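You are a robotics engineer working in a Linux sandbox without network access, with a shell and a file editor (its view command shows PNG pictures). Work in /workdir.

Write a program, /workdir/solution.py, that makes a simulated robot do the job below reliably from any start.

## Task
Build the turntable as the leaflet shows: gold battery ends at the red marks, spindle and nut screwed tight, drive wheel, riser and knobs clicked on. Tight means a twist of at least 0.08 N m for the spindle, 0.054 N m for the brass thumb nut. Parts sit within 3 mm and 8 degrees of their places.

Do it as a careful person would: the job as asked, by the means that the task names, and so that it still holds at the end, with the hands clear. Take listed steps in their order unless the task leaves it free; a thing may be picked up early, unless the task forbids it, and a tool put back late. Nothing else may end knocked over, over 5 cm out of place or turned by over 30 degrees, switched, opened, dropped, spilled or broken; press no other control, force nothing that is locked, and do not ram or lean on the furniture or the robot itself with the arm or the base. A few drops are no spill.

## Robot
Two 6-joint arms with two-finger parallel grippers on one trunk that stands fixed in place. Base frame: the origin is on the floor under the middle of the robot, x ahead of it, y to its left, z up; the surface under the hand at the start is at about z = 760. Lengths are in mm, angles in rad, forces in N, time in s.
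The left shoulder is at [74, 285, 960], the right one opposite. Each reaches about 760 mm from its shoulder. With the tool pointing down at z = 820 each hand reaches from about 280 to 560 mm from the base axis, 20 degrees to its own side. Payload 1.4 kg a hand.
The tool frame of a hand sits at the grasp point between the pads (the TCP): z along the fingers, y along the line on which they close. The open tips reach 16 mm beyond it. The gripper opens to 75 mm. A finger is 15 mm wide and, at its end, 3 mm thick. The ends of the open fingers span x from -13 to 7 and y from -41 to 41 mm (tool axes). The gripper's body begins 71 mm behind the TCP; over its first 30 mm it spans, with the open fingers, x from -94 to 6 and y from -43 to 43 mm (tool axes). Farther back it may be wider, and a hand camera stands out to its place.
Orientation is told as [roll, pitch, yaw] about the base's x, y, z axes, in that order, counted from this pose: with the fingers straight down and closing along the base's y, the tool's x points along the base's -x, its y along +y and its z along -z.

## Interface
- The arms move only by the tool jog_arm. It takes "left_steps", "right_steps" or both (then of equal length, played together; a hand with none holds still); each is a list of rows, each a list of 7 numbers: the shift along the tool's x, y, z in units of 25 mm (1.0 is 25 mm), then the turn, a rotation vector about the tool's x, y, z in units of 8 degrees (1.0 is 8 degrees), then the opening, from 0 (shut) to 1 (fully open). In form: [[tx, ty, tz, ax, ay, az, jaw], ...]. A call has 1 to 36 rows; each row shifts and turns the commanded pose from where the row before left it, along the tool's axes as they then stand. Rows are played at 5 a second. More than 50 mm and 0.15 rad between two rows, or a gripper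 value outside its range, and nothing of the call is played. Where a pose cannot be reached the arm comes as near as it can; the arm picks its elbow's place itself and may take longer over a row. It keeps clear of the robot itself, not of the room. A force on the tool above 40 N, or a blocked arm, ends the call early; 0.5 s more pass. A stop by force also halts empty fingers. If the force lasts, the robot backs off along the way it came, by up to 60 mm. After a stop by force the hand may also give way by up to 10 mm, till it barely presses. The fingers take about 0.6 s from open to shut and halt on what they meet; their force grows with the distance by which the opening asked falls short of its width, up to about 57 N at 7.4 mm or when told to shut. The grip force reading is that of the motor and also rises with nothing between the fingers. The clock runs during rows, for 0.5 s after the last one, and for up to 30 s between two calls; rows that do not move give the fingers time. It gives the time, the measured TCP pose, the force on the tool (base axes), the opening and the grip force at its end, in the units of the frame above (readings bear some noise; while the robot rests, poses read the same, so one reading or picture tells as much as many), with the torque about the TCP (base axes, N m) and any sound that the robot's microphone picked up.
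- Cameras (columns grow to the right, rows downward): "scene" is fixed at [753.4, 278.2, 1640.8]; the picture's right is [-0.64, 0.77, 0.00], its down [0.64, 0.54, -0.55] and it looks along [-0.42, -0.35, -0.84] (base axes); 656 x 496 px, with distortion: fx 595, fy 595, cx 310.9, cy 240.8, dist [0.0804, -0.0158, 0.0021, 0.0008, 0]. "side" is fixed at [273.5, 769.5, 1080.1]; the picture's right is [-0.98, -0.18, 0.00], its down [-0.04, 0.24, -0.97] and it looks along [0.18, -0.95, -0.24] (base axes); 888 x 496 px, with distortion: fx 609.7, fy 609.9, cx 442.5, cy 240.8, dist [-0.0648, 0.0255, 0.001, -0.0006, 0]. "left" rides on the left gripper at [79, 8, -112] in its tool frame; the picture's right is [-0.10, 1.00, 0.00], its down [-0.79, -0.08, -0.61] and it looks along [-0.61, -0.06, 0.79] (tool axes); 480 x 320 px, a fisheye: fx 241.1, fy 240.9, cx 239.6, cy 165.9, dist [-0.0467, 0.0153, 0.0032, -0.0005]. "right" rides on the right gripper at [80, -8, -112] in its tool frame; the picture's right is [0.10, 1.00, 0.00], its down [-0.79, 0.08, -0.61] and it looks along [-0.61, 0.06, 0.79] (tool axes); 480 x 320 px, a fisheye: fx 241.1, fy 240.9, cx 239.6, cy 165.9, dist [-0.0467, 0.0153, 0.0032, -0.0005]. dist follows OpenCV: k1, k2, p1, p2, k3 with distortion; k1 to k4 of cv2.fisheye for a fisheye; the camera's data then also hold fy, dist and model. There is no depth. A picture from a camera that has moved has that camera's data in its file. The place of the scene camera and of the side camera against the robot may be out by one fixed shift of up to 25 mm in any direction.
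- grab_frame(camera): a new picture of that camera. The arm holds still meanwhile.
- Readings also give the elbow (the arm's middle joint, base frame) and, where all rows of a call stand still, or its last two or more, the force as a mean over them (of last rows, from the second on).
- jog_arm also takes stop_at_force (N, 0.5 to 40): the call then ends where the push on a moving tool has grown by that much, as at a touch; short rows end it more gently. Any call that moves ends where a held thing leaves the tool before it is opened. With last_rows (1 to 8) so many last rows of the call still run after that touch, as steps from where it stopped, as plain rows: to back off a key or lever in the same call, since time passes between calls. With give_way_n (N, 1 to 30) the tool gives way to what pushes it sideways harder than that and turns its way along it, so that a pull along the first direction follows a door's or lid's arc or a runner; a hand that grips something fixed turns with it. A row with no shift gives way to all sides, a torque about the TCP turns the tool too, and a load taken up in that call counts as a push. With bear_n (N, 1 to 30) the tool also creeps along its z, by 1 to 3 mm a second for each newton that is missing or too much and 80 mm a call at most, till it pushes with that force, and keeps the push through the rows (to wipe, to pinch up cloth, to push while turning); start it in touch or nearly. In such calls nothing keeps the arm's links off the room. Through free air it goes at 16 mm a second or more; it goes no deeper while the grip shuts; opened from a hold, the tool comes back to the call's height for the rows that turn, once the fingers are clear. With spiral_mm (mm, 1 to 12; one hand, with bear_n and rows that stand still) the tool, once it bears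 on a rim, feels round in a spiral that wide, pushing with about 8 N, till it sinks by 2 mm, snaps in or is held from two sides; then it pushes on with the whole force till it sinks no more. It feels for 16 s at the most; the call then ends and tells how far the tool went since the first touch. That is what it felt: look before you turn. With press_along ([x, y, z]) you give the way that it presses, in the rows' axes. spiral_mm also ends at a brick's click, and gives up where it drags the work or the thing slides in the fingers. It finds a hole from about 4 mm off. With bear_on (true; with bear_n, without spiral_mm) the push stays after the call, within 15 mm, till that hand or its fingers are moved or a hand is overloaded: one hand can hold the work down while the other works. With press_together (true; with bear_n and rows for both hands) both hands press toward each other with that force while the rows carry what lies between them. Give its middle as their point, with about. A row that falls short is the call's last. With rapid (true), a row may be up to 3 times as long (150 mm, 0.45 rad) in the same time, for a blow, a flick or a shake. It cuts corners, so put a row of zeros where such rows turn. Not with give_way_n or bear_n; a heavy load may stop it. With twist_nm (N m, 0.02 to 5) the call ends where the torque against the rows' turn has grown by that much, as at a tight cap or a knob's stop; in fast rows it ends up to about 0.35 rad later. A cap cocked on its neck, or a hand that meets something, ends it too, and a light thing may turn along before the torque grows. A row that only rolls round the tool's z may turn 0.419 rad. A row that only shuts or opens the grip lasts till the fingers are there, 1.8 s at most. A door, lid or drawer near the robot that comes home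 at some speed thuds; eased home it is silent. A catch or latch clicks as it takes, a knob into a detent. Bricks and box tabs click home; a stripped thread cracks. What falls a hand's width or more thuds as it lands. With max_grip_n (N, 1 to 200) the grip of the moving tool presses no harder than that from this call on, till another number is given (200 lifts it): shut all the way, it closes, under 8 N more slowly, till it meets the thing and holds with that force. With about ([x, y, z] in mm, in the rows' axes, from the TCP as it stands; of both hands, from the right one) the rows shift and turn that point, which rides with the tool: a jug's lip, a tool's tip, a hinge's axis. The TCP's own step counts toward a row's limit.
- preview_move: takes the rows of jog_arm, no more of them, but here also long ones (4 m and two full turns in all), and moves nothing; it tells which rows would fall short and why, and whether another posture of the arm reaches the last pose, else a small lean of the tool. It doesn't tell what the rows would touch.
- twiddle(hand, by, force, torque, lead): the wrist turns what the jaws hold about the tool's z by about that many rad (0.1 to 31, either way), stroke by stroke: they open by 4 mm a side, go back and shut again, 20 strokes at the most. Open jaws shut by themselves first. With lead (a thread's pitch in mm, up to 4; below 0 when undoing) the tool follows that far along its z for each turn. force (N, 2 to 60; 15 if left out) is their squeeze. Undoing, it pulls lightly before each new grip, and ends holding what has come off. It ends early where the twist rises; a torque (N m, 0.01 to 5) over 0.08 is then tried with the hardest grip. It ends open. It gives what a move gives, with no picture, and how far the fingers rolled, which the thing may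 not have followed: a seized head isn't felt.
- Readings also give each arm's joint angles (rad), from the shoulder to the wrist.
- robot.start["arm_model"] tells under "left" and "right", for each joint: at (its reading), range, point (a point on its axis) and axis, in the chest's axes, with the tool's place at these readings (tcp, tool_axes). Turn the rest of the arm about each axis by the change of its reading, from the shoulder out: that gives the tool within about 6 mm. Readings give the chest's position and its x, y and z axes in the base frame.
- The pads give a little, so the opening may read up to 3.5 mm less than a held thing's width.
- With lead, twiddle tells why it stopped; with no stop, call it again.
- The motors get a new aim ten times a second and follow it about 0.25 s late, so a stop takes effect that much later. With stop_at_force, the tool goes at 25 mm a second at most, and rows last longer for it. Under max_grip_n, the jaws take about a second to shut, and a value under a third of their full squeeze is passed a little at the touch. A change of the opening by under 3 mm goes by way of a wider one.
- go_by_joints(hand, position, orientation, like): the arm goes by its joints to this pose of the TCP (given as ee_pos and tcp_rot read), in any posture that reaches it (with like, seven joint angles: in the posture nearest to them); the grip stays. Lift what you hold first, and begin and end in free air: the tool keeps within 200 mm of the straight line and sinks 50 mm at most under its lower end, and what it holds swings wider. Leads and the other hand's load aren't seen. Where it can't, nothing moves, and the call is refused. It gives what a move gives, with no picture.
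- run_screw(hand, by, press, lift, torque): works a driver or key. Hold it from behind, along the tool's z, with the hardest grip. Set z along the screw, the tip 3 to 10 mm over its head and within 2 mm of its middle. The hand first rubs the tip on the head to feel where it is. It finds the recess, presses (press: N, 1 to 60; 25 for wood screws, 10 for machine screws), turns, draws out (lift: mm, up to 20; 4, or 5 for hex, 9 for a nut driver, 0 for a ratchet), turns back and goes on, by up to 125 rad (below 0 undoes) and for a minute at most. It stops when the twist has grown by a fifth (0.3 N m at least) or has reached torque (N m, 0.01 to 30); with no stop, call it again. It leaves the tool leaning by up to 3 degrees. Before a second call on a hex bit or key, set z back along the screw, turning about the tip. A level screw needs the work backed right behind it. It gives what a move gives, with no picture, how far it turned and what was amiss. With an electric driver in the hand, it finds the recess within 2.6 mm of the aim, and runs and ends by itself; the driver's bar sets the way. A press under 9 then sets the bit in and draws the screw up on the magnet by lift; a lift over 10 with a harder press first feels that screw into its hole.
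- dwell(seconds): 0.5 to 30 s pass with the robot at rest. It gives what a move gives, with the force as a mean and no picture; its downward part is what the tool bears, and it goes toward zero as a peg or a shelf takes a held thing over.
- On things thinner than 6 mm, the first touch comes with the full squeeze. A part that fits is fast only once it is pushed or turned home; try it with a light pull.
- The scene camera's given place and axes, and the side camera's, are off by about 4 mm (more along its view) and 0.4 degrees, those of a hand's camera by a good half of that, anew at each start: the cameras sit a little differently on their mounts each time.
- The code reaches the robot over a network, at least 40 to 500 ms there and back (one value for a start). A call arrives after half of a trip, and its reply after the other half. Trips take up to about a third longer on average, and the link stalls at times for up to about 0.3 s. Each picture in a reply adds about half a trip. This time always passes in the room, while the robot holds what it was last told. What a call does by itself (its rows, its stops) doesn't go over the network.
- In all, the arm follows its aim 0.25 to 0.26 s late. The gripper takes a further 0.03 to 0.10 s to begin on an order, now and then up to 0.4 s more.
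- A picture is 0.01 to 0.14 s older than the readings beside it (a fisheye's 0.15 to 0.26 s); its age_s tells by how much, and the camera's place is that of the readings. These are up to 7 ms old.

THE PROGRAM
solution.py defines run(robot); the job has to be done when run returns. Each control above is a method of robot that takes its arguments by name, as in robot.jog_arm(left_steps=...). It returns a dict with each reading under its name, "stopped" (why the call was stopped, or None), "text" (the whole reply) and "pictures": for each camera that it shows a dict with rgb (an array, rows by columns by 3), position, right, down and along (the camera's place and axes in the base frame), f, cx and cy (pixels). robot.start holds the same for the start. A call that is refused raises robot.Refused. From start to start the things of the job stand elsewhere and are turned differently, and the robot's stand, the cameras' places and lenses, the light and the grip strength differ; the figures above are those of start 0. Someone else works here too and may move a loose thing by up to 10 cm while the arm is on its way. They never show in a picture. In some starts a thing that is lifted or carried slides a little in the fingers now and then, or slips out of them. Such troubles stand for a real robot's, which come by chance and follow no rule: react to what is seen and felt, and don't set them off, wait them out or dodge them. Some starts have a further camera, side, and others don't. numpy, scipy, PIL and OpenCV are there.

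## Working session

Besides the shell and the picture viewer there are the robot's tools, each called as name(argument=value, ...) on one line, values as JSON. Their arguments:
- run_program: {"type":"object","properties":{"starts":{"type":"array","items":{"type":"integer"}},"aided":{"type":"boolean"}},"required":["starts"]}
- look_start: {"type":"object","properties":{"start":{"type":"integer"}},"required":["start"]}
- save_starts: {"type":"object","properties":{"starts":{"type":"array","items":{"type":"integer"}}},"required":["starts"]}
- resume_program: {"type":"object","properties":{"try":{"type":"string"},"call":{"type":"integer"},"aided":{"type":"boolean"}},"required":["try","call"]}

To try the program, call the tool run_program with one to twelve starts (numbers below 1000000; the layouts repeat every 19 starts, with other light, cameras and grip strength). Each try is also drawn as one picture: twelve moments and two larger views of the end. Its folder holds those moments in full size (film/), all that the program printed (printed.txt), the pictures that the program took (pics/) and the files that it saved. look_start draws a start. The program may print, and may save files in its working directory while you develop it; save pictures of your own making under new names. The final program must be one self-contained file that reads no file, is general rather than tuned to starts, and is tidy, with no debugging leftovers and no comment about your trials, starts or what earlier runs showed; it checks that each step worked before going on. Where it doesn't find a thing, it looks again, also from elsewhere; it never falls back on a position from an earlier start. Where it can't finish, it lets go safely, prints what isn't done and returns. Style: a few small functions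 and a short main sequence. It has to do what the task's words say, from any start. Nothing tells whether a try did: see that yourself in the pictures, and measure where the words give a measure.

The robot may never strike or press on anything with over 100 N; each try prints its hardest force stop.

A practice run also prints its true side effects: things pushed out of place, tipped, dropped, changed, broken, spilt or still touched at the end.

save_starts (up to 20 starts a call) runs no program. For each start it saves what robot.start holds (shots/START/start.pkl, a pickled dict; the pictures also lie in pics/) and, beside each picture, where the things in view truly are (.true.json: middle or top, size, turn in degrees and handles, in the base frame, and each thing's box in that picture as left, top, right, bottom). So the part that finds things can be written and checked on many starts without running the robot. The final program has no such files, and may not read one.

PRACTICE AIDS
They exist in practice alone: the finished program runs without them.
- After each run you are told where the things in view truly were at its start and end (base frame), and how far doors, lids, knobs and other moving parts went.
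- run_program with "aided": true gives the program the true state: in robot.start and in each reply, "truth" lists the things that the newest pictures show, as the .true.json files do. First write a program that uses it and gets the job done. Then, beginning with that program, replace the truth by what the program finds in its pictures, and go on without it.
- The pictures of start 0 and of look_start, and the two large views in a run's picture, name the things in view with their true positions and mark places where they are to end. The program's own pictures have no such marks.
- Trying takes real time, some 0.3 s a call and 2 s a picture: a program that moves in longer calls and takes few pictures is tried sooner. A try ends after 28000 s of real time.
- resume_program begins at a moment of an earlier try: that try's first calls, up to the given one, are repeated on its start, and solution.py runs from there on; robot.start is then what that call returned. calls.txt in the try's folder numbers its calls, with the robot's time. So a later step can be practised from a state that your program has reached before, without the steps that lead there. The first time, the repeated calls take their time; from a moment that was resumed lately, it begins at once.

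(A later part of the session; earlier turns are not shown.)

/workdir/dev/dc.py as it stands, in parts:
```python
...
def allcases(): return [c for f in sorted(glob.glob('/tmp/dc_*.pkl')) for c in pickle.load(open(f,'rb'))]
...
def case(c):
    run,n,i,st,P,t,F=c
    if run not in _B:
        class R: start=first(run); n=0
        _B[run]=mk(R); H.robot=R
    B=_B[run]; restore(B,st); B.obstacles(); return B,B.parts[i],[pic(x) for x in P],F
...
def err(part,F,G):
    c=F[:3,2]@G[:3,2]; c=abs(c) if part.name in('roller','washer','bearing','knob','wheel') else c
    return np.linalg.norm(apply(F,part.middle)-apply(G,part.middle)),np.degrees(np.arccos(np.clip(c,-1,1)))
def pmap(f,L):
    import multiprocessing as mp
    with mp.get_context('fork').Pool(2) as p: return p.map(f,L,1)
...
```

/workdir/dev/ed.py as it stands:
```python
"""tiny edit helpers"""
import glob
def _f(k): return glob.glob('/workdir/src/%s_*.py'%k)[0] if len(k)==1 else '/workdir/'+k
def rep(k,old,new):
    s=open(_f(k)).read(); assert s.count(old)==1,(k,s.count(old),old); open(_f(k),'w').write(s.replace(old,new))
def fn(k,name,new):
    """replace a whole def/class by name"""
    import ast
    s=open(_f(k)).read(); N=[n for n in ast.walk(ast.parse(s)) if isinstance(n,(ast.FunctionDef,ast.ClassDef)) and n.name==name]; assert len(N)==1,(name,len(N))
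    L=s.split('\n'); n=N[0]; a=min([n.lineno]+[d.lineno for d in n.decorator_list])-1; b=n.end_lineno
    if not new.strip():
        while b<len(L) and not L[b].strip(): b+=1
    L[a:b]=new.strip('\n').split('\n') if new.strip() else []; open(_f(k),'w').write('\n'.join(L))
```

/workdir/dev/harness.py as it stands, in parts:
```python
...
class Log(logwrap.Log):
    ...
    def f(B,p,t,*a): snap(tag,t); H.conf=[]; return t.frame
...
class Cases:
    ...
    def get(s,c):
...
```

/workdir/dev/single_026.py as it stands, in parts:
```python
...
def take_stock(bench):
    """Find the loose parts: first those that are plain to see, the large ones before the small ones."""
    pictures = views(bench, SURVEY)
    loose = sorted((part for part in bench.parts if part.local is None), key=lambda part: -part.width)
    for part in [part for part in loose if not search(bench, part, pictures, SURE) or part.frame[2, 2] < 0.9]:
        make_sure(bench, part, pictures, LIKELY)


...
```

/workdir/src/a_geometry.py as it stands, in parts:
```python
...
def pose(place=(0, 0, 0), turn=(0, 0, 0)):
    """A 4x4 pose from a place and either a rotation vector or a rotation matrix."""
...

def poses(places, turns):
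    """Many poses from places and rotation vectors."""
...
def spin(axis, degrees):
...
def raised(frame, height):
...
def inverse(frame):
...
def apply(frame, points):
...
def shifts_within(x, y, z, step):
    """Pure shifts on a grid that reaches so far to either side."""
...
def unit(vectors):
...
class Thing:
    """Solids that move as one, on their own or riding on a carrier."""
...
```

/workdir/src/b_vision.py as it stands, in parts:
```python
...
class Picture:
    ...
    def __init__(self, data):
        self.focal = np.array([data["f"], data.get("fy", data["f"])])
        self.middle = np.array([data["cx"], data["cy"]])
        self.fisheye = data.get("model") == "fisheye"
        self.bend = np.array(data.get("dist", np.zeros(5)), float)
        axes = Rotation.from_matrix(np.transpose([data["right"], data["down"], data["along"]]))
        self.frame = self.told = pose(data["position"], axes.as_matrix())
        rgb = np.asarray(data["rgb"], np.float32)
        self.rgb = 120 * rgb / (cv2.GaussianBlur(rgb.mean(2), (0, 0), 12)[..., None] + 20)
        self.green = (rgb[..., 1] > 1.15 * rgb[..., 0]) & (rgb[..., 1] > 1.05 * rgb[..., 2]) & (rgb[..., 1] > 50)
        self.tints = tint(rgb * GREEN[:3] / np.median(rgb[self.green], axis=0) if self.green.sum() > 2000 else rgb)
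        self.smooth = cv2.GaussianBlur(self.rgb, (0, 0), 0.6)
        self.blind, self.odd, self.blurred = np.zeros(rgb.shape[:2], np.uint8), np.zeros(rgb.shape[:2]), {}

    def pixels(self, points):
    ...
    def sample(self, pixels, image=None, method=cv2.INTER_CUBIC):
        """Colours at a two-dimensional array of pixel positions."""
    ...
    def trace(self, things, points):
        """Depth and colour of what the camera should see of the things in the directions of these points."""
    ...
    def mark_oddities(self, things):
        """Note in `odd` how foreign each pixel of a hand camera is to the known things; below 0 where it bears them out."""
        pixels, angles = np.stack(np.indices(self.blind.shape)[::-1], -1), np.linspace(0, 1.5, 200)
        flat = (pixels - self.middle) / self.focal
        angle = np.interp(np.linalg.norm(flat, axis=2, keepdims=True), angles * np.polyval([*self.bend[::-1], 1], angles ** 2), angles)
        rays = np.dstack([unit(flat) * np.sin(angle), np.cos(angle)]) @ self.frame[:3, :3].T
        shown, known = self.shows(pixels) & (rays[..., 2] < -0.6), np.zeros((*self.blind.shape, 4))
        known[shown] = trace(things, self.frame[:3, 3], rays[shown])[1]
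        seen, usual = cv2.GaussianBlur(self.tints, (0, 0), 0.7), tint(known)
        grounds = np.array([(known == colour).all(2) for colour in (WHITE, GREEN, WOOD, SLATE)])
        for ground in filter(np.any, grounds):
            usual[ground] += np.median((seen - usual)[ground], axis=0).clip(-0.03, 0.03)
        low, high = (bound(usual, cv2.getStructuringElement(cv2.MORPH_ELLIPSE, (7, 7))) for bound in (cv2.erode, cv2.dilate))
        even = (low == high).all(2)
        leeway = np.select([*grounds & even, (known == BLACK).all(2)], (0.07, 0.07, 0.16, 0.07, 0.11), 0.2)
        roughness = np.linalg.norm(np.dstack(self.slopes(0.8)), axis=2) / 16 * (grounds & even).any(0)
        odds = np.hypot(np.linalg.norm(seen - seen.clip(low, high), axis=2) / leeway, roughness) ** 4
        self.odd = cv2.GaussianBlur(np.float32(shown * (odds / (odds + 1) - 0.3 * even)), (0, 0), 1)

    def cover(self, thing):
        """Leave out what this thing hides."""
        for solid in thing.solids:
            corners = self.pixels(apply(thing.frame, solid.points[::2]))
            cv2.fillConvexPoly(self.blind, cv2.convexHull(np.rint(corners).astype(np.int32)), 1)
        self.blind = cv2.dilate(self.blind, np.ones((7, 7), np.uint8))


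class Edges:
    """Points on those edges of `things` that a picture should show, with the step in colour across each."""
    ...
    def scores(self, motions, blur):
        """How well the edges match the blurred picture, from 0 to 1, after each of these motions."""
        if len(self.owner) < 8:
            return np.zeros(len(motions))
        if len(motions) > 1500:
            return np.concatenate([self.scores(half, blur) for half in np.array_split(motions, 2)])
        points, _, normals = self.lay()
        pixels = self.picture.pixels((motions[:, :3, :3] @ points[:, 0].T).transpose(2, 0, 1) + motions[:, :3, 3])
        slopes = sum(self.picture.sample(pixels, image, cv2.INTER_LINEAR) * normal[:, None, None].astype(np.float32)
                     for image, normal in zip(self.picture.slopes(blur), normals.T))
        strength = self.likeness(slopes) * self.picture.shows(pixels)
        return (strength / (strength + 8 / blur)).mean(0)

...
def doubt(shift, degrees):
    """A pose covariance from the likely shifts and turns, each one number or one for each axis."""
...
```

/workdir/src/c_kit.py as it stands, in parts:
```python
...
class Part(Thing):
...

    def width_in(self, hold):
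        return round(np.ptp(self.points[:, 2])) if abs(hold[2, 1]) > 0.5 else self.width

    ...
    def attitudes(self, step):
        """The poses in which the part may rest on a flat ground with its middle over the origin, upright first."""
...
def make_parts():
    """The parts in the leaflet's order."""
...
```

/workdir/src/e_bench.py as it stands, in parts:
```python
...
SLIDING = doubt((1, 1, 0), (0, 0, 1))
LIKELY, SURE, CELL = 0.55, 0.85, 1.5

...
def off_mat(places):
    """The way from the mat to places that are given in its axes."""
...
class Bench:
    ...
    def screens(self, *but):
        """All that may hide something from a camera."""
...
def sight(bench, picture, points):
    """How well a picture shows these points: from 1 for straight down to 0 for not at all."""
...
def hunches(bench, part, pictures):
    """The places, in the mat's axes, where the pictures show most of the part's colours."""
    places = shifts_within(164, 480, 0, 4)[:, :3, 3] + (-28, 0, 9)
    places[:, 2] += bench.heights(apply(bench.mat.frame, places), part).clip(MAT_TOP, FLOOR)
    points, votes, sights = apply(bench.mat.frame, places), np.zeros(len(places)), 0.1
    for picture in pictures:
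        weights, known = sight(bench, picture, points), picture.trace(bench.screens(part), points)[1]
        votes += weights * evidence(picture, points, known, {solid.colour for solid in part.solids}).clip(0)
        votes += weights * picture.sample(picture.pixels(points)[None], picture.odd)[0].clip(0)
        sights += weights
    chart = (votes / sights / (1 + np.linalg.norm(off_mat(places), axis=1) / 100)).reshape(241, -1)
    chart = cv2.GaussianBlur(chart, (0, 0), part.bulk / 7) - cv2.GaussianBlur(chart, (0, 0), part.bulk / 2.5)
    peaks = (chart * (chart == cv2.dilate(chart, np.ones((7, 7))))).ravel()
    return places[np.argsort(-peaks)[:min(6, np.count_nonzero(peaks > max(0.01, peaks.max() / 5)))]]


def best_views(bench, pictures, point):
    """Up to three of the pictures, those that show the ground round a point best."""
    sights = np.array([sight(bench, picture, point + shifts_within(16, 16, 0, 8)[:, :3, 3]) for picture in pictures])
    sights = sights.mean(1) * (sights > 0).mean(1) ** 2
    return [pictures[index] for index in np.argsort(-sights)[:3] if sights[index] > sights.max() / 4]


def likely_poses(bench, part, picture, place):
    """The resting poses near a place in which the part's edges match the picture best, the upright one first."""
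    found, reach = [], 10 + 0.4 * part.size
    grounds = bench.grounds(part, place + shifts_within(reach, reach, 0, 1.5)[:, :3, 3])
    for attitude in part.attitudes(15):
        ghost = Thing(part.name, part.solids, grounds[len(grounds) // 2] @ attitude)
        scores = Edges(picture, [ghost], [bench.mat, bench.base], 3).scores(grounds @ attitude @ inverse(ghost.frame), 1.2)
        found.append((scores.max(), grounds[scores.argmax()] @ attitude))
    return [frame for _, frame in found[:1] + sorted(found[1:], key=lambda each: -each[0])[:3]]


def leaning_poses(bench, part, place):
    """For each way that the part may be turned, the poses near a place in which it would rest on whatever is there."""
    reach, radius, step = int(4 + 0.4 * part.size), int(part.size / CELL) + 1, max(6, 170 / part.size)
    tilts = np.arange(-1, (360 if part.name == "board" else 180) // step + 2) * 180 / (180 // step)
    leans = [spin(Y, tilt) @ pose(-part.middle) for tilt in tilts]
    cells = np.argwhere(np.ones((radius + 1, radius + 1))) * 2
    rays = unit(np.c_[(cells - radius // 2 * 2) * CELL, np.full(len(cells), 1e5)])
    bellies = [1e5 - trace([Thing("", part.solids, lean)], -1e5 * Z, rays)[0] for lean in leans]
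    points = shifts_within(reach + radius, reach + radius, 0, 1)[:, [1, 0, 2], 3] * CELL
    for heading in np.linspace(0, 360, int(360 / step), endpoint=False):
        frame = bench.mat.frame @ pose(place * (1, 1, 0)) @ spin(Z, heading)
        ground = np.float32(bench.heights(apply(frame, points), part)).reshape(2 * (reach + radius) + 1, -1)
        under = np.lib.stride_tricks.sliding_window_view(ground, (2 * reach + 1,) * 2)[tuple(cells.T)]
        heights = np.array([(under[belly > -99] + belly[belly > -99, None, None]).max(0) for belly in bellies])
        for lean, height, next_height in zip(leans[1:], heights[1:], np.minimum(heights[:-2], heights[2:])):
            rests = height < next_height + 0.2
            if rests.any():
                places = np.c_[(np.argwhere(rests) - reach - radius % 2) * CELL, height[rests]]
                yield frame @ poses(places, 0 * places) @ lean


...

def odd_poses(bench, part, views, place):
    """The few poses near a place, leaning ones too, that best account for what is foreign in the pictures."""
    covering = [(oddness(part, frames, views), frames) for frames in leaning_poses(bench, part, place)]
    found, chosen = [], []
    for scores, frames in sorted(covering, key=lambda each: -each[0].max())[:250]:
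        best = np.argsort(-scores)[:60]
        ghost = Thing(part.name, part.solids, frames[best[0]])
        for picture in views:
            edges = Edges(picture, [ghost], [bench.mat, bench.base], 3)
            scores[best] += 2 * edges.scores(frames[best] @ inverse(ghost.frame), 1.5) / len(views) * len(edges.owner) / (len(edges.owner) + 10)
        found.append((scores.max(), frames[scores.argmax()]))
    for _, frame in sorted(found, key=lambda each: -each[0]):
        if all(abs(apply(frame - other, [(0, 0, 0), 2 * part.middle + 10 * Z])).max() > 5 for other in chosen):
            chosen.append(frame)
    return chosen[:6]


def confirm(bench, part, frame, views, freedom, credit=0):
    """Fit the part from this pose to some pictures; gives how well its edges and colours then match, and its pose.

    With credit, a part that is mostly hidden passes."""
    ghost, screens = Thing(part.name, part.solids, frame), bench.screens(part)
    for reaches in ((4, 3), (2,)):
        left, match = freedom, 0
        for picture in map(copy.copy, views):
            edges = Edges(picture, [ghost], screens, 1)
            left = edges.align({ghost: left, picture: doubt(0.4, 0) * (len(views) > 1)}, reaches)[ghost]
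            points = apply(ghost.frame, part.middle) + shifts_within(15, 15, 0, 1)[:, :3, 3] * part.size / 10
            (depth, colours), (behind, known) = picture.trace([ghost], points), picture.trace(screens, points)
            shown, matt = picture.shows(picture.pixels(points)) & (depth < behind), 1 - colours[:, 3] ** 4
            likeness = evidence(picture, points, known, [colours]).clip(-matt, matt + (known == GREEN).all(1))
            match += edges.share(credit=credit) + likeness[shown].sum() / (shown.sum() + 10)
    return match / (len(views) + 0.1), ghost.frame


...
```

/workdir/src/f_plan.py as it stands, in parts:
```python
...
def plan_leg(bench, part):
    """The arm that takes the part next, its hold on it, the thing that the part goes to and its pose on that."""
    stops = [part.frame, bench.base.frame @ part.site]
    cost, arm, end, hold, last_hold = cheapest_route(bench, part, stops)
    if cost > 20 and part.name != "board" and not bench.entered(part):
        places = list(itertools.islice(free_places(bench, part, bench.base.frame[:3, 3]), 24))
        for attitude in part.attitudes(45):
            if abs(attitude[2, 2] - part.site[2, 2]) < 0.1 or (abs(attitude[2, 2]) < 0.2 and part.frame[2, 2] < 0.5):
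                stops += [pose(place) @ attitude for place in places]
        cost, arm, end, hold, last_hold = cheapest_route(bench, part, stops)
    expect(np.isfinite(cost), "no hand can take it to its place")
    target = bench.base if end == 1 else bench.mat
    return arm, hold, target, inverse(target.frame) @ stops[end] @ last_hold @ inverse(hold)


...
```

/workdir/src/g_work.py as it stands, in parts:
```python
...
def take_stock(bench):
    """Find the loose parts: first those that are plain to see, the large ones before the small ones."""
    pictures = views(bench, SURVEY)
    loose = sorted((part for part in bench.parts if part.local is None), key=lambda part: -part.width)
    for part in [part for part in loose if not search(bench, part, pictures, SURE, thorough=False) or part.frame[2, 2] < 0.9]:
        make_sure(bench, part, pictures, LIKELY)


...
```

```bash
cd /workdir/dev; cat t54.py; python - <<'EOF'
from ed import *
fn('e','grounds','')
fn('e','likely_poses','')
fn('c','attitudes','''
    def resting(self, tilt):
        """The part's pose when it is tilted by so many degrees and touches a flat ground, its middle over the origin."""
        frame = spin(Y, tilt) @ pose(-self.middle)
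        return raised(frame, -apply(frame, self.points)[:, 2].min())

    def stable_tilts(self):
        """The tilts at which it stays on a flat ground."""
        furthest = {"board": 359, "platter": 0}.get(self.name, 180)
        heights = [apply(self.resting(tilt), self.middle)[2] for tilt in range(-1, furthest + 2)]
        return [tilt for tilt in range(furthest + 1) if not tilt or heights[tilt + 1] < min(heights[tilt], heights[tilt + 2])]
''')
fn('e','leaning_poses','''
def resting_poses(bench, part, place):
    """For each way that the part may be turned, the poses near a place in which it would rest on whatever is there."""
    reach, radius, step = int(4 + 0.4 * part.size), int(part.size / CELL / 2 + 1) * 2, max(6, 170 / part.size)
    stable = part.stable_tilts()
    tilts = np.unique([*stable, *(tilt for ends in zip(stable, stable[1:]) for tilt in np.linspace(*ends, int(np.ptp(ends) / step + 1.7)))])
    leans = [part.resting(tilt) for tilt in (-step, *tilts, tilts[-1] + step)]
    cells = 2 * np.argwhere(np.ones((radius + 1, radius + 1)))
    rays = unit(np.c_[(cells - radius) * CELL, np.full(len(cells), 1e6)])
    bellies = [np.float32(trace([part.ghost(lean)], -1e6 * Z, rays)[0] - 1e6) for lean in leans]
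    points = shifts_within(reach + radius, reach + radius, 0, 1)[:, [1, 0, 2], 3] * CELL
    for heading in np.linspace(0, 360, int(360 / step) if tilts.any() else 1, endpoint=False):
        frame = bench.mat.frame @ pose(place * (1, 1, 0)) @ spin(Z, heading)
        ground = np.float32(bench.heights(apply(frame, points), part)).reshape(2 * (reach + radius) + 1, -1)
        under = np.lib.stride_tricks.sliding_window_view(ground, (2 * reach + 1,) * 2)[tuple(cells.T)]
        heights = np.array([(under[np.isfinite(belly)] - belly[np.isfinite(belly), None, None]).max(0) for belly in bellies])
        for lean, height, next_height in zip(leans[1:], heights[1:], np.minimum(*(heights + np.reshape([apply(each, part.middle)[2] for each in leans], (-1, 1, 1)))[[slice(-2), slice(2, None)]])):
            pass
''')
fn('e','resting_poses','''
def resting_poses(bench, part, place):
    """For each way that the part may be turned, the poses near a place in which it would rest on whatever is there."""
    reach, radius, step = int(4 + 0.4 * part.size), int(part.size / CELL / 2 + 1) * 2, max(6, 170 / part.size)
    stable = part.stable_tilts()
    tilts = np.unique(np.hstack([0, *(np.linspace(a, b, int((b - a) / step + 2)) for a, b in zip(stable, stable[1:]))]))
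    leans = np.array([part.resting(tilt) for tilt in (-step, *tilts, tilts[-1] + step)])
    cells = 2 * np.argwhere(np.ones((radius + 1, radius + 1)))
    rays = unit(np.c_[(cells - radius) * CELL, np.full(len(cells), 1e6)])
    bellies = [np.float32(trace([part.ghost(lean)], -1e6 * Z, rays)[0] - 1e6) for lean in leans]
    points = shifts_within(reach + radius, reach + radius, 0, 1)[:, [1, 0, 2], 3] * CELL
    for heading in np.linspace(0, 360, int(360 / step) if tilts.any() else 1, endpoint=False):
        frame = bench.mat.frame @ pose(place * (1, 1, 0)) @ spin(Z, heading)
        ground = np.float32(bench.heights(apply(frame, points), part)).reshape(2 * (reach + radius) + 1, -1)
        under = np.lib.stride_tricks.sliding_window_view(ground, (2 * reach + 1,) * 2)[tuple(cells.T)]
        lifts = np.array([(under[belly < 999] - belly[belly < 999, None, None]).max(0) for belly in bellies])
        middles = lifts + (leans[:, 2] @ np.r_[part.middle, 1])[:, None, None]
        for lean, lift, rests in zip(leans[1:], lifts[1:], middles[1:-1] < np.minimum(middles[:-2], middles[2:]) + 0.2):
            if rests.any() and (not heading or abs(lean[2, 2]) < 0.9999 or part.name == "board"):
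                places = np.c_[(np.argwhere(rests) - reach) * CELL, lift[rests]]
                yield frame @ poses(places, 0 * places) @ lean
''')
rep('c','''    def width_in(self, hold):''','''    def ghost(self, frame):
        return Thing(self.name, self.solids, frame)

    def width_in(self, hold):''')
fn('e','oddness','''
def oddness(part, frames, views, beside=0):
    """How much that is foreign in the pictures the part would cover in these poses, which are turned alike,
    less that share of what it would leave beside it."""
    middles, total = frames[:, :3] @ np.r_[part.middle, 1], np.zeros(len(frames))
    around = shifts_within(9, 9, 0, 1)[:, :3, 3] * part.size / 7
    for picture in views:
        covered = np.isfinite(picture.trace([part.ghost(frames[len(frames) // 2])], middles[len(frames) // 2] + around)[0])
        total += picture.odd_at(middles[:, None] + around[covered]).sum(1)
        if beside:
            total -= beside * picture.odd_at(middles[:, None] + around[~covered]).clip(0).sum(1)
    return total * (part.size / 7) ** 2 / part.area / max(len(views), 1)
''')
rep('b','''    def cover(self, thing):''','''    def odd_at(self, points):
        return self.sample(self.pixels(points), self.odd, cv2.INTER_LINEAR)

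    def cover(self, thing):''')
rep('b','np.float32(shown * (odds / (odds + 1) - 0.3 * even))','np.float32(shown * rays[..., 2] ** 2 * (odds / (odds + 1) - 0.3 * even))')
rep('b','''        self.blind, self.odd, self.blurred = np.zeros(rgb.shape[:2], np.uint8), np.zeros(rgb.shape[:2]), {}
''','''        self.blind, self.odd, self.blurred = np.zeros(rgb.shape[:2], np.uint8), None, {}
''')
rep('e','picture.sample(picture.pixels(points)[None], picture.odd)[0]','picture.odd_at(points[None])[0]')
fn('e','odd_poses','''
def likely_poses(bench, part, views, place):
    """The few resting poses near a place that best account for what is foreign in the pictures and for their edges."""
    covering = [(oddness(part, frames, views), frames) for frames in resting_poses(bench, part, place)]
    found, chosen = [], []
    for scores, frames in covering[:1] + sorted(covering[1:], key=lambda each: -each[0].max())[:200]:
        best = np.argsort(-scores)[:80]
        for picture in views:
            edges = Edges(picture, [part.ghost(frames[best[0]])], [bench.mat, bench.base], 3)
            scores[best] += edges.scores(frames[best] @ inverse(frames[best[0]]), 1.5) * 2 / len(views)
        found.append((scores.max() + 0.1 * (frames[0, 2, 2] > 0.999), frames[scores.argmax()]))
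    for _, frame in sorted(found, key=lambda each: -each[0]):
        if all(abs(apply(frame - other, [(0, 0, 0), 2 * part.middle + 10 * Z])).max() > 4 for other in chosen):
            chosen.append(frame)
    return chosen[:8]
''')
rep('b','return (strength / (strength + 8 / blur)).mean(0)','return (strength / (strength + 8 / blur)).sum(0) / (len(strength) + 10)')
fn('e','search','''
def best_fit(bench, part, frames, views):
    """Fit the part from each of these poses, as it rests there and askew; gives the best rating and its pose."""
    def rated(starts, freedom, handicap):
        fits = [confirm(bench, part, start, views, freedom) for start in starts]
        return sorted(((match + oddness(part, frame[None], views, 0.3)[0] - 0.1 * (frame[2, 2] < 0.9) - handicap, frame)
                       for match, frame in fits), key=lambda fit: -fit[0])

    resting = rated(frames, 9 * SLIDING, 0)
    return max(resting + rated([frame for _, frame in resting[:4]], doubt(3, 8), 0.15), key=lambda fit: fit[0])


def search(bench, part, pictures, least=LIKELY, loyalty=0.0):
    """Look for a part all over some pictures, with so much favour for its believed place; tells whether it was found."""
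    for picture in pictures:
        picture.mark_oddities(bench.screens(part))
    berths = [raised(bench.base.frame @ part.site, height) for height in (0, 4, 8)]
    berths += [] if part.stand is None else [bench.mat.frame @ part.stand]
    fits = [best_fit(bench, part, [frame], best_views(bench, pictures, frame[:3, 3])) for frame in berths]
    for place in hunches(bench, part, pictures):
        views = best_views(bench, pictures, apply(bench.mat.frame, place))
        match, frame = best_fit(bench, part, likely_poses(bench, part, views[:2], place), views)
        fits.append((match - max(np.linalg.norm(off_mat(place)) - 80, 0) / 150, frame))
        if match > PLAIN and not loyalty:
            break
    if loyalty:
        fits = [(match - loyalty * (np.linalg.norm(apply(frame - part.frame, part.middle)) > 25), frame) for match, frame in fits]
    match, frame = max(fits, key=lambda fit: fit[0])
    search.fits = fits
    if match > least:
        part.carrier, part.frame = None, frame
    return match > least
''')
fn('e','best_views','''
def best_views(bench, pictures, point):
    """Up to three of the pictures, those that show the ground round a point best."""
    sights = [sight(bench, picture, point + shifts_within(16, 16, 0, 8)[:, :3, 3]) for picture in pictures]
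    sights = np.array([each.mean() * (each > 0).mean() ** 2 for each in sights])
    return [pictures[index] for index in np.argsort(-sights)[:3] if sights[index] > sights.max() / 4]
''')
rep('e','LIKELY, SURE, CELL = 0.55, 0.85, 1.5','LIKELY, SURE, PLAIN, CELL = 0.55, 0.85, 9.3, 1.5')
rep('e','ghost, screens = Thing(part.name, part.solids, frame), bench.screens(part)','ghost, screens = part.ghost(frame), bench.screens(part)')
rep('e','[:min(6, np.count_nonzero(peaks > max(0.01, peaks.max() / 5)))]','[:min(5, np.count_nonzero(peaks > max(0.01, peaks.max() / 3)))]')
rep('g','not search(bench, part, pictures, SURE, thorough=False) or','not search(bench, part, pictures, SURE) or')
rep('f','''        for attitude in part.attitudes(45):
            if abs(attitude[2, 2] - part.site[2, 2]) < 0.1 or (abs(attitude[2, 2]) < 0.2 and part.frame[2, 2] < 0.5):
                stops += [pose(place) @ attitude for place in places]
''','''        for attitude in map(part.resting, part.stable_tilts()):
            lying = abs(attitude[2, 2]) < 0.2
            if abs(attitude[2, 2] - part.site[2, 2]) < 0.1 or (lying and part.frame[2, 2] < 0.5):
                stops += [pose(place) @ spin(Z, angle) @ attitude for place in places for angle in range(0, 360, 45 if lying else 360)]
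''')
EOF
cat > t88.py <<'EOF'
"""search benchmark on drop cases"""
from dc import *
C=allcases()
def one(k):
    c=C[k]; s='%2d %-7s %3d'%(k,make_parts()[c[2]].name,c[5][1]); oks=[]; ms=[]
    for j,sl in enumerate((slice(0,-2),slice(-2,None))):
        B,part,P,F=case(c); P=P[sl]; t=time.process_time(); ok=search(B,part,P,-9); t=time.process_time()-t
        fits=search.fits; m=max(f[0] for f in fits); ph=max([f[0] for f in fits if err(part,f[1],F)[0]>25]+[0]); e=err(part,part.frame,F); V=best_views(B,P,apply(F,part.middle))
        oks.append(e[0]<3.5 and e[1]<13); ms.append((m,ph)); s+=' | %s %.2f true %.2f+%.2f ph %.2f %3.0f %3.0f %2.0fs'%('ok' if oks[-1] else '--',m,confirm(B,part,F,V,doubt(.5,1))[0],oddness(part,F[None],V,.3)[0],ph,*e,t)
    return s,oks,ms
R=pmap(one,[int(a) for a in sys.argv[1:]] or range(len(C)))
for s,o,m in R:
    if not all(o) or len(R)<10 or np.min(m,0)[0]<1 or np.max(m,0)[1]>.8: print(s)
print(np.sum([r[1] for r in R],0),len(R))
EOF
time python t88.py
```

```text
from harness import *
from multiprocessing import Pool
def one(s):
    B,P,T=sv(s); M=truemat(T); out=[]; t0=time.time()
    for least in(SURE,LIKELY):
      for p in sorted([p for p in B.parts if p.local is None],key=lambda p:-p.width):
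        if not search(B,p,P,least):
            if least==LIKELY: out.append(p.name+' NONE %.2f'%max(c[0] for c in H.conf))
            continue
        tr=[np.array(t['centre'])-M[:3,3] for t in T if NAMES[t['name']]==p.name][0]
        c=[c[0] for c in H.conf if np.allclose(c[1],p.frame,atol=1e-3)][0]; o=max([c[0] for c in H.conf if np.linalg.norm((c[1]-p.frame)[:2,3])>p.size+8]+[0])
        out.append('%s %.0f o%.0f e%.0f%s'%(p.name[:3],100*c,100*o,np.linalg.norm(B.place(p)-tr),'' if p.frame[2,2]>.9999 else ' T%.0f'%np.degrees(np.arccos(p.frame[2,2]))))
    return '%s %.0fs %s'%(s[-2:],time.time()-t0,'; '.join(out))
with Pool(2) as P: print('\n'.join(P.map(one,sys.argv[1:] or '1 3 5 7 8 12 13 14 16 17 017_start19 017_start26 017_start35'.split(),1)))
 4 motor     0 | ok 1.03 true 0.91+0.11 ph 0.42   1   2 12s | ok 0.84 true 0.85+0.10 ph 0.46   1   2 13s
 5 motor     8 | ok 0.97 true 0.91+0.14 ph 0.61   1   8  8s | ok 1.23 true 1.05+0.22 ph 0.24   1  13  5s
 8 wheel   125 | -- 1.10 true 1.08+0.27 ph 0.12   5   5  3s | ok 1.51 true 1.15+0.60 ph 0.00   2   1  3s
 9 spindle   0 | ok 0.85 true 0.84+0.04 ph 0.47   1   0 16s | ok 0.88 true 0.82+0.08 ph 0.47   0   0 14s
10 spindle  99 | -- 0.51 true 0.78+0.04 ph 0.51 285 123 18s | ok 0.69 true 0.61+0.25 ph 0.29   3   3 11s
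12 bearing  90 | -- 0.56 true 0.79+0.13 ph 0.56 278  53  8s | -- 0.54 true 0.78+0.24 ph 0.39  11  14  8s
13 roller   44 | -- 1.47 true 1.29+0.31 ph 0.00   2  25  2s | ok 1.88 true 1.35+0.60 ph 0.00   0   4  3s
17 motor    90 | ok 1.06 true 0.93+0.24 ph 0.45   0   1 12s | ok 1.00 true 0.91+0.19 ph 0.45   0   1  4s
18 motor    42 | -- 0.70 true 0.75+0.00 ph 0.70 434  46  6s | ok 0.89 true 0.90+0.12 ph 0.55   0   1 14s
21 spindle  88 | -- 0.58 true 0.69+0.05 ph 0.57  22  83 18s | ok 0.85 true 0.77+0.22 ph 0.47   0   2 16s
22 spindle  73 | ok 0.61 true 0.62+0.11 ph 0.56   0   2 23s | ok 0.71 true 0.68+0.11 ph 0.48   1   3 15s
23 bearing  90 | -- 0.58 true 0.80+0.23 ph 0.42   3  68  8s | -- 0.63 true 0.87+0.28 ph 0.45   2  72  8s
26 battery  90 | -- 1.66 true 1.22+0.48 ph 0.00   5   6  3s | ok 1.69 true 1.25+0.58 ph 0.00   0   1  4s
29 spindle  98 | ok 0.69 true 0.62+0.15 ph 0.60   3   3 18s | ok 0.66 true 0.65+0.08 ph 0.00   2   2  4s
30 roller   90 | -- 1.50 true 1.41+0.39 ph 0.00   2  15  4s | ok 1.68 true 1.42+0.43 ph 0.02   3   5  3s
33 motor     0 | ok 0.96 true 0.88+0.10 ph 0.41   1   1 12s | ok 0.94 true 0.88+0.14 ph 0.54   1   1  7s
34 motor     0 | ok 0.98 true 0.92+0.07 ph 0.30   1   2  9s | ok 0.90 true 0.90+0.06 ph 0.38   1   9 25s
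38 spindle  87 | ok 0.81 true 0.74+0.18 ph 0.27   1   0 23s | ok 0.82 true 0.67+0.22 ph 0.58   0   6 21s
39 spindle  98 | -- 0.75 true 0.64+0.19 ph 0.26   4   8  7s | ok 0.77 true 0.62+0.25 ph 0.27   1   4  8s
42 bearing  90 | ok 0.96 true 0.75+0.31 ph 0.57   1   0  9s | ok 0.94 true 0.84+0.23 ph 0.35   1   1  6s
[33 41] 43
real	5m50.043s
user	11m17.230s
sys	0m1.073s
```

```bash
cd /workdir && wc -l src/* && ls dev | head -150
```

```text
      0 src/__pycache__
    220 src/a_geometry.py
    215 src/b_vision.py
    147 src/c_kit.py
    250 src/d_arm.py
    297 src/e_bench.py
    168 src/f_plan.py
    366 src/g_work.py
   1663 totalwc: src/__pycache__: Is a directory
```

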